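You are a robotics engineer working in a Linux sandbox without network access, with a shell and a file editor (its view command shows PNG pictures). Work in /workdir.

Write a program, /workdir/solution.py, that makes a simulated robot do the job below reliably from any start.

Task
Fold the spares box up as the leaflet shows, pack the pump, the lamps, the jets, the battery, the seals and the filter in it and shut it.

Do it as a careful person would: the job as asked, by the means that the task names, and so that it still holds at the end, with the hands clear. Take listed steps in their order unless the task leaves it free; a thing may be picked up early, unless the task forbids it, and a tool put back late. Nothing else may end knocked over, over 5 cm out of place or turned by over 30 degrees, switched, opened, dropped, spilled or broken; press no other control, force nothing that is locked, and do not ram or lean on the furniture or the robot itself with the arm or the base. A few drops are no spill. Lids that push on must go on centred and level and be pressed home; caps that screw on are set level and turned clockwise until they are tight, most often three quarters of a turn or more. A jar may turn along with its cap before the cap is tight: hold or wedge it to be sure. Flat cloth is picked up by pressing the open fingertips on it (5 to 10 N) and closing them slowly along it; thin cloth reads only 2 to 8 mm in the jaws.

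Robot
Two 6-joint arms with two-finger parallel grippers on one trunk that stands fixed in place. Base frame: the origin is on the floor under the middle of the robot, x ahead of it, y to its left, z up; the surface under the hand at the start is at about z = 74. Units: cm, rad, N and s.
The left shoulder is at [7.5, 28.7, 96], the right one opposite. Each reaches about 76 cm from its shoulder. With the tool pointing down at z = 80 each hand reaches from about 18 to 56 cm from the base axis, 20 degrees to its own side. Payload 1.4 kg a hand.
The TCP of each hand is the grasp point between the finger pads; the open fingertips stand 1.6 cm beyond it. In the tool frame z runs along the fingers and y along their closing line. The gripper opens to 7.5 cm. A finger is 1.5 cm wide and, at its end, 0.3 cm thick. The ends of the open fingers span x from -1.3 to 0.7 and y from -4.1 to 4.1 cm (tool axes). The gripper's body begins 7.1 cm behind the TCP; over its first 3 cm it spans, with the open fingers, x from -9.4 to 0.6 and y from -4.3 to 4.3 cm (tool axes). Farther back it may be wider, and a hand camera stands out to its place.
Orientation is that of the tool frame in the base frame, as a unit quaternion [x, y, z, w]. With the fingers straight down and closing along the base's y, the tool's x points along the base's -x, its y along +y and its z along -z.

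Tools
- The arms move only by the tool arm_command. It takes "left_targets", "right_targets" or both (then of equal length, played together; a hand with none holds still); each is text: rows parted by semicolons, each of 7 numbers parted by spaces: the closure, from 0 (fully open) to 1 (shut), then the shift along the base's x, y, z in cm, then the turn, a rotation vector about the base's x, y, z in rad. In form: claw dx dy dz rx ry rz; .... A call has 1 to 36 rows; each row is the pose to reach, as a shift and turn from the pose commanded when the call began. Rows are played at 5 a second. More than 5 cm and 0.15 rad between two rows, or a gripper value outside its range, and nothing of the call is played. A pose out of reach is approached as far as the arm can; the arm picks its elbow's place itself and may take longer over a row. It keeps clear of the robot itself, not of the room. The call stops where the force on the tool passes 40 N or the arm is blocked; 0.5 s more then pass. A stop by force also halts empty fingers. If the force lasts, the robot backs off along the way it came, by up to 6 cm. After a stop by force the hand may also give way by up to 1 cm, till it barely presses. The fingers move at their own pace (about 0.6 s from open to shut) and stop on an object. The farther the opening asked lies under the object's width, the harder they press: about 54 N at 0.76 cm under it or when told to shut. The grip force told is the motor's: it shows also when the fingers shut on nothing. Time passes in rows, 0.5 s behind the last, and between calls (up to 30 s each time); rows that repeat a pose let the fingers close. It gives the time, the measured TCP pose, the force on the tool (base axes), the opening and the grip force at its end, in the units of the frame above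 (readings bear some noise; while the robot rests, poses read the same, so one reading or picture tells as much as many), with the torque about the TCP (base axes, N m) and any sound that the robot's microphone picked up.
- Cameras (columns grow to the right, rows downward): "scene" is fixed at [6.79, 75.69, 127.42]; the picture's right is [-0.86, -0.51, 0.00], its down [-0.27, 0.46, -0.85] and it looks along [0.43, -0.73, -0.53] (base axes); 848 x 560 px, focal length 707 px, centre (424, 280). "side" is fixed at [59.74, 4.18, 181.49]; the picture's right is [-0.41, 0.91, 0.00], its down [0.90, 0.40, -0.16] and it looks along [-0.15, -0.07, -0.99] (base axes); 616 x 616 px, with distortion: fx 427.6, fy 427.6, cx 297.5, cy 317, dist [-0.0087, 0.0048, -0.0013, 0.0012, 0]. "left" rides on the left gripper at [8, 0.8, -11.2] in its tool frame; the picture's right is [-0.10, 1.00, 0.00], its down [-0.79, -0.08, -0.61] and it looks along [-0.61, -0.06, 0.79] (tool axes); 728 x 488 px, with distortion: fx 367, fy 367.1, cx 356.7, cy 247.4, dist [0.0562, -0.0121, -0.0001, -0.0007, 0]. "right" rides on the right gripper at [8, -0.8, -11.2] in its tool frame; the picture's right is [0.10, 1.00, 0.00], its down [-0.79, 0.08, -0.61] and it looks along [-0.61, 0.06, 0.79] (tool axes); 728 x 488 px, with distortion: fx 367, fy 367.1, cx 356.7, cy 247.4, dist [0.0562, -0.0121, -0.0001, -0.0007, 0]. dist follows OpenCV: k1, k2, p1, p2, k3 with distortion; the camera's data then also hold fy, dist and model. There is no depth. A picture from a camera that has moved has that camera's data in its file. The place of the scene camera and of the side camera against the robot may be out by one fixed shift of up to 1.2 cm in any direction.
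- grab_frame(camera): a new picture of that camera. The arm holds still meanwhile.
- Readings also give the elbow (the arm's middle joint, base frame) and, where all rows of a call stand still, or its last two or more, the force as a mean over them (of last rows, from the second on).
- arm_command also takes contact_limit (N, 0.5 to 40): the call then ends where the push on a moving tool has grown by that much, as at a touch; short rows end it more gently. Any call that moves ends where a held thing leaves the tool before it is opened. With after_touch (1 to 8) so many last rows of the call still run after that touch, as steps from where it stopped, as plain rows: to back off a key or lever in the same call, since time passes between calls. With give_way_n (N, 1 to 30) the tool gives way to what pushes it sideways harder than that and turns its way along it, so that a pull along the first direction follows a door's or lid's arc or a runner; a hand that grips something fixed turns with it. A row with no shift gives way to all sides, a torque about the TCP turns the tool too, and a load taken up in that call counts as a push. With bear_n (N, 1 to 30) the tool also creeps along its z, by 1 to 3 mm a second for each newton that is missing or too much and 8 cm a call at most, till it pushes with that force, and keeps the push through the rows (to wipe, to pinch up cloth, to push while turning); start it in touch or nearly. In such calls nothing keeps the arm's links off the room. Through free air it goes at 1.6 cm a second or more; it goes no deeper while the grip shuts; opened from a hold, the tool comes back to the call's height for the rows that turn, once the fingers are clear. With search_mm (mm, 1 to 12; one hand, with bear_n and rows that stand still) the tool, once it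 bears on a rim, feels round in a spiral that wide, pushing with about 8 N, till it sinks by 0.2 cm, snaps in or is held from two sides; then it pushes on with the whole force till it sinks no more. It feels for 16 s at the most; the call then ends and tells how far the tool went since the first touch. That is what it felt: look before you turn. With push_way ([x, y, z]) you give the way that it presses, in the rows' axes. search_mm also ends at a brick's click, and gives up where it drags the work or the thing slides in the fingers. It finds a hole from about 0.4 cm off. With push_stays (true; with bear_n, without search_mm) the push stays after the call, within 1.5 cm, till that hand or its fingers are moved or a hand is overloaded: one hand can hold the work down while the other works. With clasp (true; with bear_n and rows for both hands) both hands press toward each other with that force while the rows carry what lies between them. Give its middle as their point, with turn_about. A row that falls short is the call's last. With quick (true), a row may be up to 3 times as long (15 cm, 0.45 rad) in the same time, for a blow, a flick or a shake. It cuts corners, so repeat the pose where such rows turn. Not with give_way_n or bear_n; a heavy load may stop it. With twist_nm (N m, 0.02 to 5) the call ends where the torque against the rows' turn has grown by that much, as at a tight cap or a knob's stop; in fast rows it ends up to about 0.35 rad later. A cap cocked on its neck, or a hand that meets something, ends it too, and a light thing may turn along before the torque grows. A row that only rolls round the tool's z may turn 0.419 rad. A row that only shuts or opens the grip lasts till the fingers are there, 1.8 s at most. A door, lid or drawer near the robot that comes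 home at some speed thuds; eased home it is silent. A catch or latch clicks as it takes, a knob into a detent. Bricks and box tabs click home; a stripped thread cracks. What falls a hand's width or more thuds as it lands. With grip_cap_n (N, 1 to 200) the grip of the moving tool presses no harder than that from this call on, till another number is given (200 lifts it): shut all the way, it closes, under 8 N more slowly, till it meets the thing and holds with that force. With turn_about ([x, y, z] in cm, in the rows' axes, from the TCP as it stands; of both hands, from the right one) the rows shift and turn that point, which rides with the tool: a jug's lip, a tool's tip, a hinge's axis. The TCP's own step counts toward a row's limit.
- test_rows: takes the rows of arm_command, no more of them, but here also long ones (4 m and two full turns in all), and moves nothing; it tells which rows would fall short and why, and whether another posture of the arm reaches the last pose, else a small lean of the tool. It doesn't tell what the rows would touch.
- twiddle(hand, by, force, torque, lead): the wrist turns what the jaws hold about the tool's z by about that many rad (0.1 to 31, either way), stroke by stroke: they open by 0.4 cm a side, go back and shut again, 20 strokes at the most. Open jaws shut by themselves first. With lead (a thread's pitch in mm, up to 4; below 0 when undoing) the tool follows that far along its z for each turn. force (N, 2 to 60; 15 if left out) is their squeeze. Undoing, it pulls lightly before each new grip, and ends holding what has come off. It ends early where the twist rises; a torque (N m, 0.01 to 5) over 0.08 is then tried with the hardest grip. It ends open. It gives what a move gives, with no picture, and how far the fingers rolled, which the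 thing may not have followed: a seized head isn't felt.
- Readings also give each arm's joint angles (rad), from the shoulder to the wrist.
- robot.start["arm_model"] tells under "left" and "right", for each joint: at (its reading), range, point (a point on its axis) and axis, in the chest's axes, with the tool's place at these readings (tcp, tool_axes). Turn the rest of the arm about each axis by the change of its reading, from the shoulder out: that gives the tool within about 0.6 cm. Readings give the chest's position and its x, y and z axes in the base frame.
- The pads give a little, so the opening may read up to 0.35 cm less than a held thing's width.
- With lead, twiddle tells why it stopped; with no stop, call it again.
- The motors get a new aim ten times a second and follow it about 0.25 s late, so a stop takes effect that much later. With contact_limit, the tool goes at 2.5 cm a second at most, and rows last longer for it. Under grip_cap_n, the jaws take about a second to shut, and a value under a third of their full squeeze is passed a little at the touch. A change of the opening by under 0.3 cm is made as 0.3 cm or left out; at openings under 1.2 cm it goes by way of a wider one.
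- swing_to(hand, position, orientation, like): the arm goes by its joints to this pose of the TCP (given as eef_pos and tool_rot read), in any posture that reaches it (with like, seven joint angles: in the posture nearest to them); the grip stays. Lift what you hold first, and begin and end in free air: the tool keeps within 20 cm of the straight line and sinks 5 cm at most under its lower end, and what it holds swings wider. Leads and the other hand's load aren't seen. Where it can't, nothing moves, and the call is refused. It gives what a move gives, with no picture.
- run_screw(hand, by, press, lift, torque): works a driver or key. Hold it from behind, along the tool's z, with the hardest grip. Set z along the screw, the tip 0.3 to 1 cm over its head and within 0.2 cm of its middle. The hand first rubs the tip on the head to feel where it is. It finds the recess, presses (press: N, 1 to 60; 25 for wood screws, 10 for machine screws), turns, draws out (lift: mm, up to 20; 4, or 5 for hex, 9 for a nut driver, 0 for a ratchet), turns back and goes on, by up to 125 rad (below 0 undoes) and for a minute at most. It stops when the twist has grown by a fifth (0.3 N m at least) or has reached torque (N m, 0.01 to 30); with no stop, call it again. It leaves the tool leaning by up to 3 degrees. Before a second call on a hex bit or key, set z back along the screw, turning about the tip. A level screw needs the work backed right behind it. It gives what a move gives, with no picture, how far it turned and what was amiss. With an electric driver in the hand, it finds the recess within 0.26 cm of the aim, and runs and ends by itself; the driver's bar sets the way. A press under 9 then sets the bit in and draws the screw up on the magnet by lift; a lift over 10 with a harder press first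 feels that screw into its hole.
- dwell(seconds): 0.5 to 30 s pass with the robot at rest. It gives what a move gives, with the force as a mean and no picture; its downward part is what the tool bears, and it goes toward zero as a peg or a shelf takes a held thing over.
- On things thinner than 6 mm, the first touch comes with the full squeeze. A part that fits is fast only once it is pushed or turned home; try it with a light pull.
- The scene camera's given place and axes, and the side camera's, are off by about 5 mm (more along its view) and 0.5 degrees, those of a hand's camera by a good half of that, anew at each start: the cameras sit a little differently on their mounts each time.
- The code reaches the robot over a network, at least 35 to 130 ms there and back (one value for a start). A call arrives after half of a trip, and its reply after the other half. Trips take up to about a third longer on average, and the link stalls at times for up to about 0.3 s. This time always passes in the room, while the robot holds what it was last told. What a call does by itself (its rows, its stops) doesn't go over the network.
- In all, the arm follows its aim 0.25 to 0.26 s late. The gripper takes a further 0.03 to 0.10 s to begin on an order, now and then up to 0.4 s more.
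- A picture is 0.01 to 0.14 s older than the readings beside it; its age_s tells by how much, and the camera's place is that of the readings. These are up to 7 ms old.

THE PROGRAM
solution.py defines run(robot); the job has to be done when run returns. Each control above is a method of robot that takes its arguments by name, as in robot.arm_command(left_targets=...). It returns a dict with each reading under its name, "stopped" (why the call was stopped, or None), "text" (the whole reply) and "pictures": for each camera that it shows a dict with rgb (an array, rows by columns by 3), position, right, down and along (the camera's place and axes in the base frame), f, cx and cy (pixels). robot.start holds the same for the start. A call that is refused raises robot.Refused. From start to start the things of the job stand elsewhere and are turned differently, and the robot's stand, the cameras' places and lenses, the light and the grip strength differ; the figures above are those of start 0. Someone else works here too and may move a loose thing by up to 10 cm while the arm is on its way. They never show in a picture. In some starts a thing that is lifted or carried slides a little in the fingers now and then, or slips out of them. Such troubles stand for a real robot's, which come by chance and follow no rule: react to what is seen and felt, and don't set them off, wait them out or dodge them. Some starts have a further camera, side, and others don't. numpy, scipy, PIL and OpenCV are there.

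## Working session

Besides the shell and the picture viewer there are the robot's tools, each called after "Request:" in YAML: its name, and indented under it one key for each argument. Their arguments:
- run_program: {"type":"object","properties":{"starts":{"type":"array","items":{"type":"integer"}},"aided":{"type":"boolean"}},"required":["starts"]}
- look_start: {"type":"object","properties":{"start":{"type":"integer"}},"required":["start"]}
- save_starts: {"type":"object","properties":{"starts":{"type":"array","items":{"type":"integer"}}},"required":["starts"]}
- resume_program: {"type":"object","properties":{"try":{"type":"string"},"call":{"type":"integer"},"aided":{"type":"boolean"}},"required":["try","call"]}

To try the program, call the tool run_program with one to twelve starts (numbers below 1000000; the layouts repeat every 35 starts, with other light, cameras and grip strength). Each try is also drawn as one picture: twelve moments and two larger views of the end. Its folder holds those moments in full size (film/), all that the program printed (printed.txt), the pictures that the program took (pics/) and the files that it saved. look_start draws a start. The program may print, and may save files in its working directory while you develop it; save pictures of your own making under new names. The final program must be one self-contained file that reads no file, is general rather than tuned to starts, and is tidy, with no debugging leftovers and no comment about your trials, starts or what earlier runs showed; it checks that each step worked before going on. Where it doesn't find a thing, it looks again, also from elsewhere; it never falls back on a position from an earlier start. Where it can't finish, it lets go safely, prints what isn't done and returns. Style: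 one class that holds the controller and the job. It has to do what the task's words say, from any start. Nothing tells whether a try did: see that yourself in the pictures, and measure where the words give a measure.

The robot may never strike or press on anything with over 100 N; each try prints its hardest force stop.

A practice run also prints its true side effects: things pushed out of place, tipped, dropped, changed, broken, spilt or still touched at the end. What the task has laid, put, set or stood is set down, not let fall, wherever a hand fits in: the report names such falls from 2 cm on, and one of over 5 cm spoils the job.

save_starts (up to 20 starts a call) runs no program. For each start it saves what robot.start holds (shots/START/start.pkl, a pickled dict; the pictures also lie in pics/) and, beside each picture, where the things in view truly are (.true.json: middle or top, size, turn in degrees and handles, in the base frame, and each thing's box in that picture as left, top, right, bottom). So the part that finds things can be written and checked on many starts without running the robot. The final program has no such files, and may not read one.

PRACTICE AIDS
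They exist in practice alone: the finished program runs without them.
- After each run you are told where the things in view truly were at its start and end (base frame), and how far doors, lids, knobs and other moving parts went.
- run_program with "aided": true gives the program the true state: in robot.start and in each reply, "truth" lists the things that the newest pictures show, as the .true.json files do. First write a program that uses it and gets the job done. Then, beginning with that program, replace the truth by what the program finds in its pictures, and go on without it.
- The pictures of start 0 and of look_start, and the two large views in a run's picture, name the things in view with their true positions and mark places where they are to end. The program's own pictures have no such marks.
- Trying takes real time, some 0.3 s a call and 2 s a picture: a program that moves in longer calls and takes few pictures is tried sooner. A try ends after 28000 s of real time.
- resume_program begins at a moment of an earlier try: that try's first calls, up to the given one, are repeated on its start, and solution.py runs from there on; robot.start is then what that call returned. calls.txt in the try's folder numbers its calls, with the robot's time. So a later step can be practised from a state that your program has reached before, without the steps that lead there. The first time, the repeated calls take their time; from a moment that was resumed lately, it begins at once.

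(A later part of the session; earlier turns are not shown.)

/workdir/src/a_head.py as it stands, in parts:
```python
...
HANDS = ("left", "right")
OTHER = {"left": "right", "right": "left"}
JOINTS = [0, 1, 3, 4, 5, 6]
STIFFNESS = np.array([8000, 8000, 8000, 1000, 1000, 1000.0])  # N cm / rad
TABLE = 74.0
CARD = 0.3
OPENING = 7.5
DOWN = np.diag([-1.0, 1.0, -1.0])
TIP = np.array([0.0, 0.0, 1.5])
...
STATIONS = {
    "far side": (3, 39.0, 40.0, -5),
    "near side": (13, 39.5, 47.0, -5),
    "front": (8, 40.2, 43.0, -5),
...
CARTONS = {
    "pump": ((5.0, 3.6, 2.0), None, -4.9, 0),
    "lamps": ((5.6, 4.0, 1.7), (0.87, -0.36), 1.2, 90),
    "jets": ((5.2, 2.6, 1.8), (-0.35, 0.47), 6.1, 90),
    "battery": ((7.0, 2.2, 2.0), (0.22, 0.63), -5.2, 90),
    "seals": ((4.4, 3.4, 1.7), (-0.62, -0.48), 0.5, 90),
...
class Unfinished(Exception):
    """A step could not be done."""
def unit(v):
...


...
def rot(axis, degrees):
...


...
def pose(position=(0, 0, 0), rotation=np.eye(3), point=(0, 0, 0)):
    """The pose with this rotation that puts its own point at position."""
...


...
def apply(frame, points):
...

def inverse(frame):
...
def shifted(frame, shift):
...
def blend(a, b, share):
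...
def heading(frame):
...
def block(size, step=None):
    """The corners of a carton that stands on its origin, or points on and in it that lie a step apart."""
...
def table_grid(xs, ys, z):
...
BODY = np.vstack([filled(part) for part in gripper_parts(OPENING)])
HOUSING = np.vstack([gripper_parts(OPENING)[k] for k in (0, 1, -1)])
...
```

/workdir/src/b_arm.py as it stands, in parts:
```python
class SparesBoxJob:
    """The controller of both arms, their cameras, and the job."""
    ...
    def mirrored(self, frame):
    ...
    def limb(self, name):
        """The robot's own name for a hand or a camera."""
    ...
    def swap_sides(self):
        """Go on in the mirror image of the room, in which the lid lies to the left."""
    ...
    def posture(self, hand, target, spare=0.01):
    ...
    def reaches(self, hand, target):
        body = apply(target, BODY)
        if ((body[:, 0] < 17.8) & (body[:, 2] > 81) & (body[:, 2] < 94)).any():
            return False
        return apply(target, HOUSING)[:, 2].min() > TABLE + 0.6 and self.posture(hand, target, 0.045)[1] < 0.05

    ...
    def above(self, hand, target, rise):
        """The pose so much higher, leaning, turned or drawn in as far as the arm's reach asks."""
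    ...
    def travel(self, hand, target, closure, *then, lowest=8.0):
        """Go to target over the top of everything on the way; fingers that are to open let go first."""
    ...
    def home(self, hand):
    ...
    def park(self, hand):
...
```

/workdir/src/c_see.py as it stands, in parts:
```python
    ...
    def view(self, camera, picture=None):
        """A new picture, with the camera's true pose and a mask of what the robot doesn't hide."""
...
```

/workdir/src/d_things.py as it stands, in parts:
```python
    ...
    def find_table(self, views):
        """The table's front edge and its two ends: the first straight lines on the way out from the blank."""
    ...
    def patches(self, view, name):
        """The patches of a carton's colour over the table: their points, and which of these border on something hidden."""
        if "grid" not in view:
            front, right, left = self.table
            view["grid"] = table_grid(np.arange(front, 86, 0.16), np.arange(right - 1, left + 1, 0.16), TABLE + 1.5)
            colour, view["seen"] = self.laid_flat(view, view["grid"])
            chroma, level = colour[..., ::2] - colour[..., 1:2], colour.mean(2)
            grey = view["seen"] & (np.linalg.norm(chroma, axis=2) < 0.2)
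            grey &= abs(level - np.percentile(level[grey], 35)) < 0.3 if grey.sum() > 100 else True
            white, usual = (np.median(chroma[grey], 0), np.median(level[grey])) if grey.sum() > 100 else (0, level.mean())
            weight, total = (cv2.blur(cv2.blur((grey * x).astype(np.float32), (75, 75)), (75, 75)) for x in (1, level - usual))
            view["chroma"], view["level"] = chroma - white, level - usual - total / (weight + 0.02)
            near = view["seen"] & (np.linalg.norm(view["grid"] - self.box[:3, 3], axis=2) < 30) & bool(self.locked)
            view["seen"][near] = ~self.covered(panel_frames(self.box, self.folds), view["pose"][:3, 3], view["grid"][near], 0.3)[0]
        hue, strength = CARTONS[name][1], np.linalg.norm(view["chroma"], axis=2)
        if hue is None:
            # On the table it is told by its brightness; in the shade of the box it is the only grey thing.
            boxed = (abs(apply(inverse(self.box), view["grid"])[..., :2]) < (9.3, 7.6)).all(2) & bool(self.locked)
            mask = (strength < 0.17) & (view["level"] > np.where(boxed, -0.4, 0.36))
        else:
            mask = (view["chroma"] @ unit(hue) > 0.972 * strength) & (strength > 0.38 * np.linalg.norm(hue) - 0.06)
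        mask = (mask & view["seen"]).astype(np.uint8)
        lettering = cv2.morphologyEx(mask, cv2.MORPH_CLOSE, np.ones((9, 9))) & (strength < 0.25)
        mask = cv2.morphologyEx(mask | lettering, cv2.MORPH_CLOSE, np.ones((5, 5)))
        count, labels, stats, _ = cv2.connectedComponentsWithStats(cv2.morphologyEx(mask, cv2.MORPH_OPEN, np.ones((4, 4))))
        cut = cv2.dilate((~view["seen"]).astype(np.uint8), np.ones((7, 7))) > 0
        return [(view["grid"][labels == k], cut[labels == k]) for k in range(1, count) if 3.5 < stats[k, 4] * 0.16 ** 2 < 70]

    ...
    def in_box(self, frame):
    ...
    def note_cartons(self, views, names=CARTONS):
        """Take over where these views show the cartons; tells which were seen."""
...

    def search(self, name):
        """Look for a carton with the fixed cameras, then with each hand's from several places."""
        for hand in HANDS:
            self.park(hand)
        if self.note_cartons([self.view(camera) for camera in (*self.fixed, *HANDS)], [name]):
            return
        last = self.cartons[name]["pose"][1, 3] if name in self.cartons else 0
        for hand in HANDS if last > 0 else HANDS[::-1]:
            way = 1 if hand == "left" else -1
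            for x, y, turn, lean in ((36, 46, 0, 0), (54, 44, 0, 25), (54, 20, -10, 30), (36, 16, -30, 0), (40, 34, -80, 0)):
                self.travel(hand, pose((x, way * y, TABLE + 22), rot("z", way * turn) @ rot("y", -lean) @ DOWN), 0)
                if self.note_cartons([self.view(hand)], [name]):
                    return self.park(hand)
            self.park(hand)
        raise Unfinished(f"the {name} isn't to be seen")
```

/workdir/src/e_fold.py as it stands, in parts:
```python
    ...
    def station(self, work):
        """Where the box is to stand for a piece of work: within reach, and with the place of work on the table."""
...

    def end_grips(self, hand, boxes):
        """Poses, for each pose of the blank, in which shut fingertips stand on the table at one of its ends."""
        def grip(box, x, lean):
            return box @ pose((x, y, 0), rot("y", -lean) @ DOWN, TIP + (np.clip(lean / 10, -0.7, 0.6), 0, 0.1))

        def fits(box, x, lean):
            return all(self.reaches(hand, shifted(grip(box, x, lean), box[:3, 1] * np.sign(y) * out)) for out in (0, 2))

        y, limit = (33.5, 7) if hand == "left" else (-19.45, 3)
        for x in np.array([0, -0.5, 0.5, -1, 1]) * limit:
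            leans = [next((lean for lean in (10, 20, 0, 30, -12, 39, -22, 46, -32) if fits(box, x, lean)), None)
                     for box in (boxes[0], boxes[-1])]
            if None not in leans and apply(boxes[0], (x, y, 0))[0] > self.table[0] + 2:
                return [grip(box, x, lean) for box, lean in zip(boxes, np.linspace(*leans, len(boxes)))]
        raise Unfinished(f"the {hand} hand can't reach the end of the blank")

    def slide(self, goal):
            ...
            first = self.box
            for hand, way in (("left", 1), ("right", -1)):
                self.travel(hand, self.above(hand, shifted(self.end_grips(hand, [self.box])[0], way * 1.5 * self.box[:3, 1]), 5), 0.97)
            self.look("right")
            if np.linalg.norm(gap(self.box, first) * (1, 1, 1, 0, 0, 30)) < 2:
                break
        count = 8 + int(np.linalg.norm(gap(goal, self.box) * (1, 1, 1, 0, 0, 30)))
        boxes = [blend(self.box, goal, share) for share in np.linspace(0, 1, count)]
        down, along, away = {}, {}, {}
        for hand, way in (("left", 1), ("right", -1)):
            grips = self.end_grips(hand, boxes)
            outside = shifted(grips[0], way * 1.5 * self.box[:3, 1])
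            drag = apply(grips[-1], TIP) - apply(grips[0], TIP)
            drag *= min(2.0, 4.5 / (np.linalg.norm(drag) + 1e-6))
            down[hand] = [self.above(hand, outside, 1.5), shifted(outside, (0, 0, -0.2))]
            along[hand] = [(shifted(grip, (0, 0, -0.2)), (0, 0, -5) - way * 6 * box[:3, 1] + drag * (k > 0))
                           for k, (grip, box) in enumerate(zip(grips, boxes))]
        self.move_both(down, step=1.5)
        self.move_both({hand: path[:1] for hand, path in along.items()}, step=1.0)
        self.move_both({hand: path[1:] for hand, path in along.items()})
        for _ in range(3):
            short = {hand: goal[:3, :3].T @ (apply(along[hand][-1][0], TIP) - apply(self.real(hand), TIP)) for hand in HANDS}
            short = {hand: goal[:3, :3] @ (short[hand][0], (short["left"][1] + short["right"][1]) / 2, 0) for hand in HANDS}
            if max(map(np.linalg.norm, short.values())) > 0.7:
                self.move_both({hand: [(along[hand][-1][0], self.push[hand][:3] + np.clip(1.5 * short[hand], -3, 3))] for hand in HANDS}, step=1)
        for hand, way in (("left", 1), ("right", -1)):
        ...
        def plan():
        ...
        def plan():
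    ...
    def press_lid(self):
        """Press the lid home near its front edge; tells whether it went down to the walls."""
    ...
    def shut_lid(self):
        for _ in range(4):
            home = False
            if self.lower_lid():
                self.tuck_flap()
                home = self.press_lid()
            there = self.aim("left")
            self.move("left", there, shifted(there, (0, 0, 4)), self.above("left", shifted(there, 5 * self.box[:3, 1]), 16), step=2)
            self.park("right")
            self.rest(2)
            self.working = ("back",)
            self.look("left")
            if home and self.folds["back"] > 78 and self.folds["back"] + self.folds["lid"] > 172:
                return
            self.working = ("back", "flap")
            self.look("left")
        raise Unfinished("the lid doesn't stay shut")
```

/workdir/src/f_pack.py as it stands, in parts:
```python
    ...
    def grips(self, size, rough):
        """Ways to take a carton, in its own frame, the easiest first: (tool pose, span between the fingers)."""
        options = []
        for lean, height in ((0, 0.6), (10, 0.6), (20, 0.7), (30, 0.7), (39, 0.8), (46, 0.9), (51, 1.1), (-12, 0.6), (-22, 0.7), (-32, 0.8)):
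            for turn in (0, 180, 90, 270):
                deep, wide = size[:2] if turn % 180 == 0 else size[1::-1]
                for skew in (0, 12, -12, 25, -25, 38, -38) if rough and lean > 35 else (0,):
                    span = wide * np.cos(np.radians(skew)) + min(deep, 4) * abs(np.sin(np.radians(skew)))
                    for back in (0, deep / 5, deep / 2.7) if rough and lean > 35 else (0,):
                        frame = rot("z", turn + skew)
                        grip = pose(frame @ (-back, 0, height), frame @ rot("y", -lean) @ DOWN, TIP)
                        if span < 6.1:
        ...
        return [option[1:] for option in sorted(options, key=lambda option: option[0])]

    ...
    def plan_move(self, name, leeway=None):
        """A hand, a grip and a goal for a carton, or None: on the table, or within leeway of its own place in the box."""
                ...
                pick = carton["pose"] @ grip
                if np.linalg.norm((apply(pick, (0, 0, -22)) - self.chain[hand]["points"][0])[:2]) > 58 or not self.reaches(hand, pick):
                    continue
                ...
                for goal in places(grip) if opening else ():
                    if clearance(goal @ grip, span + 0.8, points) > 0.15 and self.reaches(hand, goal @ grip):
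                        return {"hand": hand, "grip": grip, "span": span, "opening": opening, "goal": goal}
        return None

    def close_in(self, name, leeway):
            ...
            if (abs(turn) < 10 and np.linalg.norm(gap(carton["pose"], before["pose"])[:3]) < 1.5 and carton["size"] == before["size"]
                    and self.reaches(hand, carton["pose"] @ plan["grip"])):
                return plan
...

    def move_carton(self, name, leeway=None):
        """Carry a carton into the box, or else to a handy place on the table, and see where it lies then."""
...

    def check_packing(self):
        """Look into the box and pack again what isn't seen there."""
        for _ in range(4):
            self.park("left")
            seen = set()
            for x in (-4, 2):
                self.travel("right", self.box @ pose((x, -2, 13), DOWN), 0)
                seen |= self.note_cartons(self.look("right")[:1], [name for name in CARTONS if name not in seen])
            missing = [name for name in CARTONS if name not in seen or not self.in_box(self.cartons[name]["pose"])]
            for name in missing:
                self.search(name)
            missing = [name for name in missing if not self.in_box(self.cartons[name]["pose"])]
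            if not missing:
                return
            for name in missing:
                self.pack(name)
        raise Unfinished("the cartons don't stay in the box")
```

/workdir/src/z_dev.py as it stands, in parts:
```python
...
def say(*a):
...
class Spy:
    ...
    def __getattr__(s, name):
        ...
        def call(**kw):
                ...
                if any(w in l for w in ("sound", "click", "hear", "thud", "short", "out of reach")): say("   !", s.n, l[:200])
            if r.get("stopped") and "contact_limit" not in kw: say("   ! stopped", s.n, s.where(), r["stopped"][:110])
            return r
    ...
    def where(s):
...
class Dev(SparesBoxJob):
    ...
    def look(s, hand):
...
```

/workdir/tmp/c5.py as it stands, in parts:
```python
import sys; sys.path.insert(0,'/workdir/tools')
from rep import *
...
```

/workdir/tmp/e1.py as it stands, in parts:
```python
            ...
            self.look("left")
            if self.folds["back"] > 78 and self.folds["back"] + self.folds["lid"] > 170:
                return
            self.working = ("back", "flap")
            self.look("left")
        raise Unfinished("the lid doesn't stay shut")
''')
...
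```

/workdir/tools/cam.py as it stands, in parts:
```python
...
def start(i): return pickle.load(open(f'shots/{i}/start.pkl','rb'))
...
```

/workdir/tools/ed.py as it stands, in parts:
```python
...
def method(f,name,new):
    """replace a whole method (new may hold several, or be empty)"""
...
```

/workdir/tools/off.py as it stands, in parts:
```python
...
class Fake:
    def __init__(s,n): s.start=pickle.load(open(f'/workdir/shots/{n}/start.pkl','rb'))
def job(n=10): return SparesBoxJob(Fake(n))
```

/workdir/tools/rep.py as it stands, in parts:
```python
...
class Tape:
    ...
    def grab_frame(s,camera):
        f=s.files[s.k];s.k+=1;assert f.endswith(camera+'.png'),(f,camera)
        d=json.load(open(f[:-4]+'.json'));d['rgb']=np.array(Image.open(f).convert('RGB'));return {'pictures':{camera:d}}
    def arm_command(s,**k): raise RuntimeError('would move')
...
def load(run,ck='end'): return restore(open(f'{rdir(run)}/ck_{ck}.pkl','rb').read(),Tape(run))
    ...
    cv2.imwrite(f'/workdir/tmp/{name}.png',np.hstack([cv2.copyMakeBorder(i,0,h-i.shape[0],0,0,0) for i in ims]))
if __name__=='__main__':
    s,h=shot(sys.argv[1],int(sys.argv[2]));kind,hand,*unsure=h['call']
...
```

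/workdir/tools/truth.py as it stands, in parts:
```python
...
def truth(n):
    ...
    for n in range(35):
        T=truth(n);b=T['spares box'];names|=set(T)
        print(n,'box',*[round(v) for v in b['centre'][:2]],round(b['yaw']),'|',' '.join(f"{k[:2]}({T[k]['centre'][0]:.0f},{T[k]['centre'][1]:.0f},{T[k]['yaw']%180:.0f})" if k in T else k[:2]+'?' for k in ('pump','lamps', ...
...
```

```bash
cd /workdir && python3 - <<'E'
import sys; sys.path.insert(0,'/workdir/tools'); from ed import *
method(B,'reaches','''    def reaches(self, hand, target, room=1.6):
        """Whether the arm can take up a pose, clear of the chest and with so much room under the gripper and its camera."""
        body = apply(target, BODY)
        if ((body[:, 0] < 17.8) & (abs(body[:, 1]) < 42) & (body[:, 2] > 81) & (body[:, 2] < 94)).any():
            return False
        return apply(target, HOUSING)[:, 2].min() + 1 > TABLE + room and self.posture(hand, target, 0.045)[1] < 0.05
''')
sub(B,'room=1.6','room=0.6'); sub(B,'.min() + 1 > TABLE','.min() > TABLE')
sub(B,'with so much room under the gripper and its camera','with so much room under the lumps that stand for the gripper')
sub(F,'''        for lean, height in ((0, 0.6), (10, 0.6), (20, 0.7), (30, 0.7), (39, 0.8), (46, 0.9), (51, 1.1), (-12, 0.6), (-22, 0.7), (-32, 0.8)):
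''','''        for lean in (0, 10, 20, 30, 39, 46, 51, 55, 57, -12, -22, -32):
            height = np.interp(abs(lean), (10, 46, 57), (0.6, 0.9, 1.35))
''')
sub(F,'not self.reaches(hand, pick):','not self.reaches(hand, pick, -0.6):')
sub(F,'self.reaches(hand, goal @ grip):','self.reaches(hand, goal @ grip, -0.6):')
sub(F,'self.reaches(hand, carton["pose"] @ plan["grip"])):','self.reaches(hand, carton["pose"] @ plan["grip"], -0.6)):')
method(E,'end_grips','''    def end_grips(self, hand, boxes):
        """Poses, for each pose of the blank, in which shut fingertips stand on the table at one of its ends."""
        def grip(box, place, lean):
            return box @ pose((*place, 0), rot("y", -lean) @ DOWN, TIP + (np.clip(lean / 10, -0.7, 0.6), 0, 0.1))

        def fits(box, place, lean):
            return all(self.reaches(hand, shifted(grip(box, place, lean), box[:3, 1] * np.sign(place[1]) * out)) for out in (0, 2))

        places = [(x, 33.5) for x in (0, -3.5, 3.5, -7, 7)] + [(11.8, 27.95), (-11.8, 27.95)]
        for place in places if hand == "left" else [(x, -19.45) for x in (0, -1.5, 1.5, -3, 3, -8.4, 8.4)]:
            leans = [next((lean for lean in (10, 20, 0, 30, -12, 39, -22, 46, -32) if fits(box, place, lean)), None)
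                     for box in (boxes[0], boxes[-1])]
            if None not in leans and min(apply(box, (*place, 0))[0] for box in boxes) > self.table[0] + 2:
                return [grip(box, place, lean) for box, lean in zip(boxes, np.linspace(*leans, len(boxes)))]
        raise Unfinished(f"the {hand} hand can't reach the end of the blank")
''')
sub(E,'''        down, along, away = {}, {}, {}
        for hand, way in (("left", 1), ("right", -1)):
            grips = self.end_grips(hand, boxes)
            outside = shifted(grips[0], way * 1.5 * self.box[:3, 1])
''','''        ends, down, along, away = {hand: self.end_grips(hand, boxes) for hand in HANDS}, {}, {}, {}
        for hand, way in (("left", 1), ("right", -1)):
            grips = ends[hand]
            outside = shifted(grips[0], way * 1.5 * self.box[:3, 1])
''')
sub(E,'''            along[hand] = [(shifted(grip, (0, 0, -0.2)), (0, 0, -5) - way * 6 * box[:3, 1] + drag * (k > 0))
                           for k, (grip, box) in enumerate(zip(grips, boxes))]
''','''            along[hand] = [(shifted(grip, (0, 0, -0.2)), (0, 0, -5) + 6 * unit(apply(other, TIP) - apply(grip, TIP)) + drag * (k > 0))
                           for k, (grip, other) in enumerate(zip(grips, ends[OTHER[hand]]))]
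''')
E
cat > tmp/r4.py <<'E'
import sys; sys.path.insert(0,'/workdir/tools')
from rep import *
from truth import truth
import multiprocessing as mp
def setup(n):
    st=pickle.load(open(f'/workdir/shots/{n}/start.pkl','rb'))
    class R: start=st
    s=SparesBoxJob(R); T=truth(n); b=T['spares box']; s.box=pose((*b['centre'][:2],TABLE),rot('z',b['yaw']))
    if abs(b['yaw'])>90: s.swap_sides()
    views=[s.view(c,st['pictures'][s.limb(c)]) for c in (*s.fixed,*HANDS)]
    s.table=s.find_table(views)
    for k in CARTONS:
        if k in T: s.cartons[k]={'pose':s.mirrored(pose((*T[k]['centre'][:2],TABLE),rot('z',T[k]['yaw']))),'size':CARTONS[k][0]}
    return s
def job(n):
    s=setup(n); out=[f"{n} T{np.round(s.table)} {s.box[:2,3].round()} {heading(s.box):.0f}"]
    goal=s.station('far side' if s.mirror>0 else 'near side')
    for h in HANDS:
        try:
            g=s.end_grips(h,[blend(s.box,goal,k) for k in np.linspace(0,1,6)]); l=apply(inverse(s.box)@g[0],TIP); s.above(h,g[0],5)
            if abs(l[0])>1: out.append(f"{h[0]}X{l[0]:.0f}")
        except Unfinished as e: out.append(str(e))
    for k,c in list(s.cartons.items()):
        f=c['pose']; h=min(HANDS,key=lambda h:np.linalg.norm((f[:3,3]-s.chain[h]['points'][0])[:2])); d=(f[:3,3]-s.chain[h]['points'][0])*(1,1,0); r=np.linalg.norm(d)
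        if 33<r<62 and f[0,3]>27: continue
        res=''
        for e in (0,1.5,3):
            c['pose']=shifted(f,unit(d)*e*(1 if r>50 else -1)); p=s.plan_move(k)
            res+=' -' if p is None else f" {np.degrees(np.arccos(min(1,-p['grip'][2,2]))):.0f}/{np.linalg.norm(apply(p['grip'],TIP)[:2]):.1f}"
        c['pose']=f; out.append(f"{k[:2]} r{r:.0f}{res}")
    return ' | '.join(out)
if __name__=='__main__':
    for l in mp.Pool(2).imap(job,[int(a) for a in sys.argv[1:]] or range(35)): print(l,flush=True)
E
time python3 tmp/r4.py
```

```text
0 T[ 28. -62.  60.] [49. -3.] 12 | se r26 0/0.0 0/0.0 0/0.0
1 T[ 22. -61.  59.] [44. -2.] -2 | pu r23 0/0.0 0/0.0 0/0.0 | se r33 0/0.0 0/0.0 0/0.0
2 T[ 23. -72.  64.] [44. -4.] 0 | ba r23 0/0.0 12/0.0 12/0.0
3 T[ 27. -72.  68.] [43. 12.] 1 | pu r66 51/0.0 55/0.0 55/0.0 | se r32 0/0.0 0/0.0 0/0.0
4 T[ 28. -52.  70.] [48.  1.] -35 | pu r31 0/0.0 0/0.0 0/0.0 | je r68 51/0.0 55/0.0 57/0.0 | se r30 0/0.0 0/0.0 0/0.0
5 T[ 28. -59.  63.] [53.  1.] 17 | la r62 39/0.0 39/0.0 46/0.0 | je r24 0/0.0 0/0.0 0/0.0 | fi r65 39/0.0 46/0.0 46/0.0
6 T[ 27. -63.  60.] [46. -2.] 33 | lX4 | pu r32 0/0.0 0/0.0 0/0.0
7 T[ 23. -61.  60.] [44. -2.] -2 | pu r64 39/0.0 39/0.0 46/0.0 | je r26 0/0.0 0/0.0 0/0.0
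8 T[ 23. -59.  61.] [45. -8.] 45 | lX6 | pu r30 0/0.0 0/0.0 0/0.0 | se r31 0/0.0 0/0.0 0/0.0
9 T[ 27. -64.  59.] [ 46. -10.] -31 | se r30 0/0.0 0/0.0 0/0.0
10 T[ 18. -61.  65.] [35.  1.] -9 | la r17 32/0.0 32/0.0 - | se r17 22/0.0 32/0.0 - | fi r28 0/0.0 0/0.0 0/0.0
11 T[ 15. -62.  60.] [29. -8.] 7 | la r19 22/0.0 32/0.0 - | fi r31 0/0.0 0/0.0 0/0.0
12 T[ 23. -70.  71.] [ 50. -11.] 34 | pu r26 0/0.0 0/0.0 0/0.0 | ba r24 0/0.0 0/0.0 12/0.0 | fi r63 39/0.0 39/0.0 39/0.0
13 T[ 27. -65.  71.] [42. -7.] 11 | ba r63 46/0.0 51/0.0 57/0.0 | fi r28 0/0.0 0/0.0 0/0.0
14 T[ 28. -60.  63.] [46. -4.] 15 | la r63 39/0.0 39/0.0 46/0.0 | je r65 39/0.0 46/0.0 51/0.0 | se r29 0/0.0 0/0.0 0/0.0
15 T[ 18. -72.  55.] [ 36. -16.] -2 | pu r29 0/0.0 0/0.0 0/0.0 | la r21 22/0.0 22/0.0 - | je r26 0/0.0 0/0.0 0/0.0 | ba r24 0/0.0 12/0.0 32/0.0 | se r19 22/0.0 32/0.0 -
16 T[ 19. -72.  56.] [ 34. -18.] -17 | la r26 0/0.0 0/0.0 0/0.0 | se r28 0/0.0 0/0.0 0/0.0
17 T[ 28. -64.  65.] [42. -6.] -19 | pu r31 0/0.0 0/0.0 0/0.0 | ba r64 39/0.0 46/0.0 51/0.0 | fi r29 0/0.0 0/0.0 0/0.0
18 T[ 27. -53.  69.] [48.  3.] 11
19 T[ 23. -72.  62.] [ 43. -10.] -16 | pu r66 46/0.0 51/0.0 51/0.0 | la r27 0/0.0 0/0.0 0/0.0 | se r23 0/0.0 0/0.0 0/0.0
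20 T[ 32. -68.  54.] [ 48. -16.] -5 | je r67 46/0.0 46/0.0 51/0.0 | fi r65 39/0.0 46/0.0 46/0.0
21 T[ 33. -48.  71.] [50.  6.] 32 | lX4 | ba r69 57/0.0 55/0.0 57/0.0 | fi r70 55/0.0 57/0.5 -
22 T[ 33. -48.  71.] [47.  9.] -6 | je r69 51/0.0 55/0.0 57/0.5 | ba r63 51/0.0 46/0.0 51/0.0 | se r62 39/0.0 39/0.0 39/0.0
23 T[ 22. -53.  69.] [47. -1.] -3 | pu r23 0/0.0 0/0.0 0/0.0 | je r26 0/0.0 0/0.0 0/0.0 | ba r27 0/0.0 0/0.0 0/0.0 | se r27 0/0.0 0/0.0 0/0.0
24 T[ 17. -52.  70.] [36. 10.] 2 | je r32 0/0.0 0/0.0 0/0.0 | ba r28 0/0.0 0/0.0 0/0.0
25 T[ 23. -53.  63.] [42. -1.] -1 | je r28 0/0.0 0/0.0 0/0.0 | se r68 51/0.0 57/0.0 57/0.0
26 T[ 33. -53.  69.] [49.  8.] 19 | pu r33 0/0.0 0/0.0 0/0.0
27 T[ 23. -72.  55.] [ 40. -15.] -13 | pu r24 0/0.0 0/0.0 12/0.0 | la r31 0/0.0 0/0.0 0/0.0
28 T[ 28. -68.  55.] [ 48. -14.] -8 | la r67 46/0.0 46/0.0 51/0.0 | fi r26 0/0.0 0/0.0 0/0.0
29 T[ 18. -52.  69.] [38.  4.] -30 | je r29 0/0.0 0/0.0 0/0.0 | ba r27 0/0.0 0/0.0 0/0.0 | se r20 12/0.0 22/0.0 57/0.0
30 T[ 23. -64.  62.] [ 41. -13.] 3 | se r27 0/0.0 0/0.0 12/0.0
31 T[ 23. -68.  54.] [40. -6.] 39 | lX12
32 T[ 31. -56.  68.] [49. 14.] 34 | lX8 | je r70 57/0.0 57/0.0 57/1.0 | fi r62 39/0.0 39/0.0 39/0.0
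33 T[ 22. -69.  53.] [ 45. -10.] 11 | ba r31 0/0.0 0/0.0 0/0.0 | se r27 0/0.0 0/0.0 0/0.0
34 T[ 34. -35.  67.] [51. -5.] -14 | la r63 39/0.0 39/0.0 46/0.0
real	0m7.755s
user	0m14.316s
sys	0m0.528s
```

```bash
cd /workdir && python3 - <<'E'
import sys; sys.path.insert(0,'/workdir/tools'); from ed import *
sub(F,'(0, 10, 20, 30, 39, 46, 51, 55, 57, -12, -22, -32)','(0, 10, 20, 30, 39, 46, 51, 55, 57, -12, -22, -32, -42)')
sub(F,'''            for turn in (0, 180, 90, 270):
''','''            awkward = rough and not -20 < lean < 35
            for turn in (0, 180, 90, 270):
''')
sub(F,' if rough and lean > 35 else (0,):',' if awkward else (0,):',2)
sub(D,'''            view["grid"] = table_grid(np.arange(front, 86, 0.16), np.arange(right - 1, left + 1, 0.16), TABLE + 1.5)
''','''            ys = np.arange(min(right, left - TABLE_LENGTH) - 1, max(left, right + TABLE_LENGTH) + 1, 0.16)
            view["grid"] = table_grid(np.arange(front, 86, 0.16), ys, TABLE + 1.5)
''')
sub(H,'''TABLE = 74.0
''','''TABLE = 74.0
TABLE_LENGTH = 120.0
''')
sub(D,'''        if self.note_cartons([self.view(camera) for camera in (*self.fixed, *HANDS)], [name]):
            return
''','''        if self.locked and self.look_inside([name]):
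            return
        if self.note_cartons([self.view(camera) for camera in (*self.fixed, *HANDS)], [name]):
            return
''')
sub(D,'''    def search(self, name):
        """Look for a carton with the fixed cameras, then with each hand's from several places."""
        for hand in HANDS:
            self.park(hand)
        if self.locked and self.look_inside([name]):
            return
''','''    def look_inside(self, names):
        """Look down into the box from two places; tells which of these cartons were seen."""
        self.park("left")
        seen = set()
        for x in (-1, 5):
            if len(seen) < len(names):
                self.travel("right", self.box @ pose((x, -1, 13), rot("y", -8) @ DOWN), 0)
                seen |= self.note_cartons(self.look("right")[:1], [name for name in names if name not in seen])
        return seen

    def search(self, name):
        """Look for a carton in the box, then with the fixed cameras, then with each hand's from several places."""
        if self.locked and self.look_inside([name]):
            return
        for hand in HANDS:
            self.park(hand)
''')
method(F,'pack','''    def stowed(self, name):
        """Whether a carton lies in the box where neither the lid's flap nor its wings come down."""
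        carton = self.cartons[name]
        x, y, _ = apply(inverse(self.box) @ carton["pose"], block(carton["size"])).T
        return self.in_box(carton["pose"]) and abs(x).max() < 9.0 and y.min() > -6.55

    def pack(self, name):
        for leeway in (1.3, 1.3, 3, 20, 20, 20):
            self.move_carton(name, leeway)
            if self.in_box(self.cartons[name]["pose"]) and (self.stowed(name) or leeway > 3 or not self.plan_move(name, 3)):
                return
        raise Unfinished(f"the {name} doesn't get into the box")
''')
method(F,'check_packing','''    def check_packing(self):
        """Look into the box and pack again what has left it or lies in the lid's way."""
        for attempt in range(4):
            for name in set(CARTONS) - self.look_inside(list(CARTONS)):
                try:
                    self.search(name)
                except Unfinished as trouble:
                    print(f"Going on although {trouble}: it was last seen in the box.")
            amiss = [name for name, carton in self.cartons.items() if not self.in_box(carton["pose"])
                     or (attempt == 0 and not self.stowed(name) and self.plan_move(name, 3))]
            if not amiss:
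                return
            for name in amiss:
                self.pack(name)
        raise Unfinished("the cartons don't stay in the box")
''')
sub(E,'''            if home and self.folds["back"] > 78 and self.folds["back"] + self.folds["lid"] > 172:
                return
''','''            if self.folds["back"] > 78 and self.folds["back"] + self.folds["lid"] > 170:
                if not home:
                    print("The lid is down, but something under it keeps it from going quite home.")
                return
''')
sub(Z,'''say("   ! stopped", s.n, s.where(), r["stopped"][:110])''','''say("   ! stopped", s.n, s.where(), r["stopped"][:75].replace("the force on the tool passed its limit", "force").replace("stopped in ", ""), *[np.array(r[h + "_joint angles"])[JOINTS] for h in HANDS if h in r["stopped"][:40]])''')
E
cat tools/sum.py; python3 tmp/r4.py 10 11 15 29
```

```text
"""sum.py NNN... : one line per step of a run"""
import sys,glob,re
A=sys.argv[1:] or [sorted(glob.glob('/workdir/runs/*'))[-1].split('/')[-1][:3]]
for R in [r for n in A for r in sorted(glob.glob('/workdir/runs/%03d_*'%int(n)))]:
    L=open(R+'/dbg.txt').read().split('\n'); print('#',R.split('/')[-1],end=' ')
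    cur=None;out=[];e0=None
    for l in L:
        l=re.sub(' +',' ',l)
        m=re.match(r'== (\d+) (.*) call (\d+) t (\d+)',l)
        if m: out.append(f"| {m[1]}@{m[3]}:"); continue
        if l.startswith(' table'): out.append(re.sub(r'[\[\]]','',l.replace(' table ','T').replace('mirror ','m'))); continue
        m=re.match(r' \d+ t=\d+ (\w+)',l)
        if m: out.append({'pry':'p','crease':'c','bend':'b','tilt':'t','roll_front':'R','slide':'SL','carry':'cy','lift_lid':'L','push_back_up':'U','lower_lid':'D','search':'s?'}[m[1]]); continue
        if ' plan ' in l: out.append(l.split()[1][:2]+('' if l.strip().endswith('in') else '>T')); continue
        if '! stopped' in l and 'left the tool' not in l: out.append('[blk]' if 'blocked' in l else '[STOP]'); continue
        if 'out of reach' in l: out.append('[reach]'); continue
        if 'heard' in l: out.append('('+l.split('heard: ')[1].replace('click','k')[:30]+')'); continue
        if 'weak fit' in l: out.append('w'); continue
        if 'REFUSED' in l or 'Unfinished:' in l or 'Error' in l: out.append('\n   '+l[:200]); continue
        if l.startswith('FINAL'): out.append('\n   '+l); continue
        m=re.search(r'look .* err (\S+),(\S+),(\S+)',l)
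        if m:
            e0=e0 or (float(m[1]),float(m[2]))
            if max(abs(float(m[1])-e0[0]),abs(float(m[2])-e0[1]))>1.2 or abs(float(m[3]))>2.5: out.append('E!')
        if '! withdraw' in l: out.append('\n   '+l[:120]+'\n')
    print(' '.join(out))
10 T[ 18. -61.  65.] [35.  1.] -9 | la r17 42/0.0 32/0.0 42/0.0 | se r17 22/0.0 42/0.0 42/0.0 | fi r28 0/0.0 0/0.0 0/0.0
11 T[ 15. -62.  60.] [29. -8.] 7 | la r19 22/0.0 32/0.0 42/0.0 | fi r31 0/0.0 0/0.0 0/0.0
15 T[ 18. -72.  55.] [ 36. -16.] -2 | pu r29 0/0.0 0/0.0 0/0.0 | la r21 22/0.0 22/0.0 42/0.0 | je r26 0/0.0 0/0.0 0/0.0 | ba r24 0/0.0 12/0.0 32/0.0 | se r19 22/0.0 32/0.0 42/0.7
29 T[ 18. -52.  69.] [38.  4.] -30 | je r29 0/0.0 0/0.0 0/0.0 | ba r27 0/0.0 0/0.0 0/0.0 | se r20 12/0.0 22/0.0 32/0.0
```

```bash
cd /workdir
python3 tools/build.py -
```

```text
2131 lines
```

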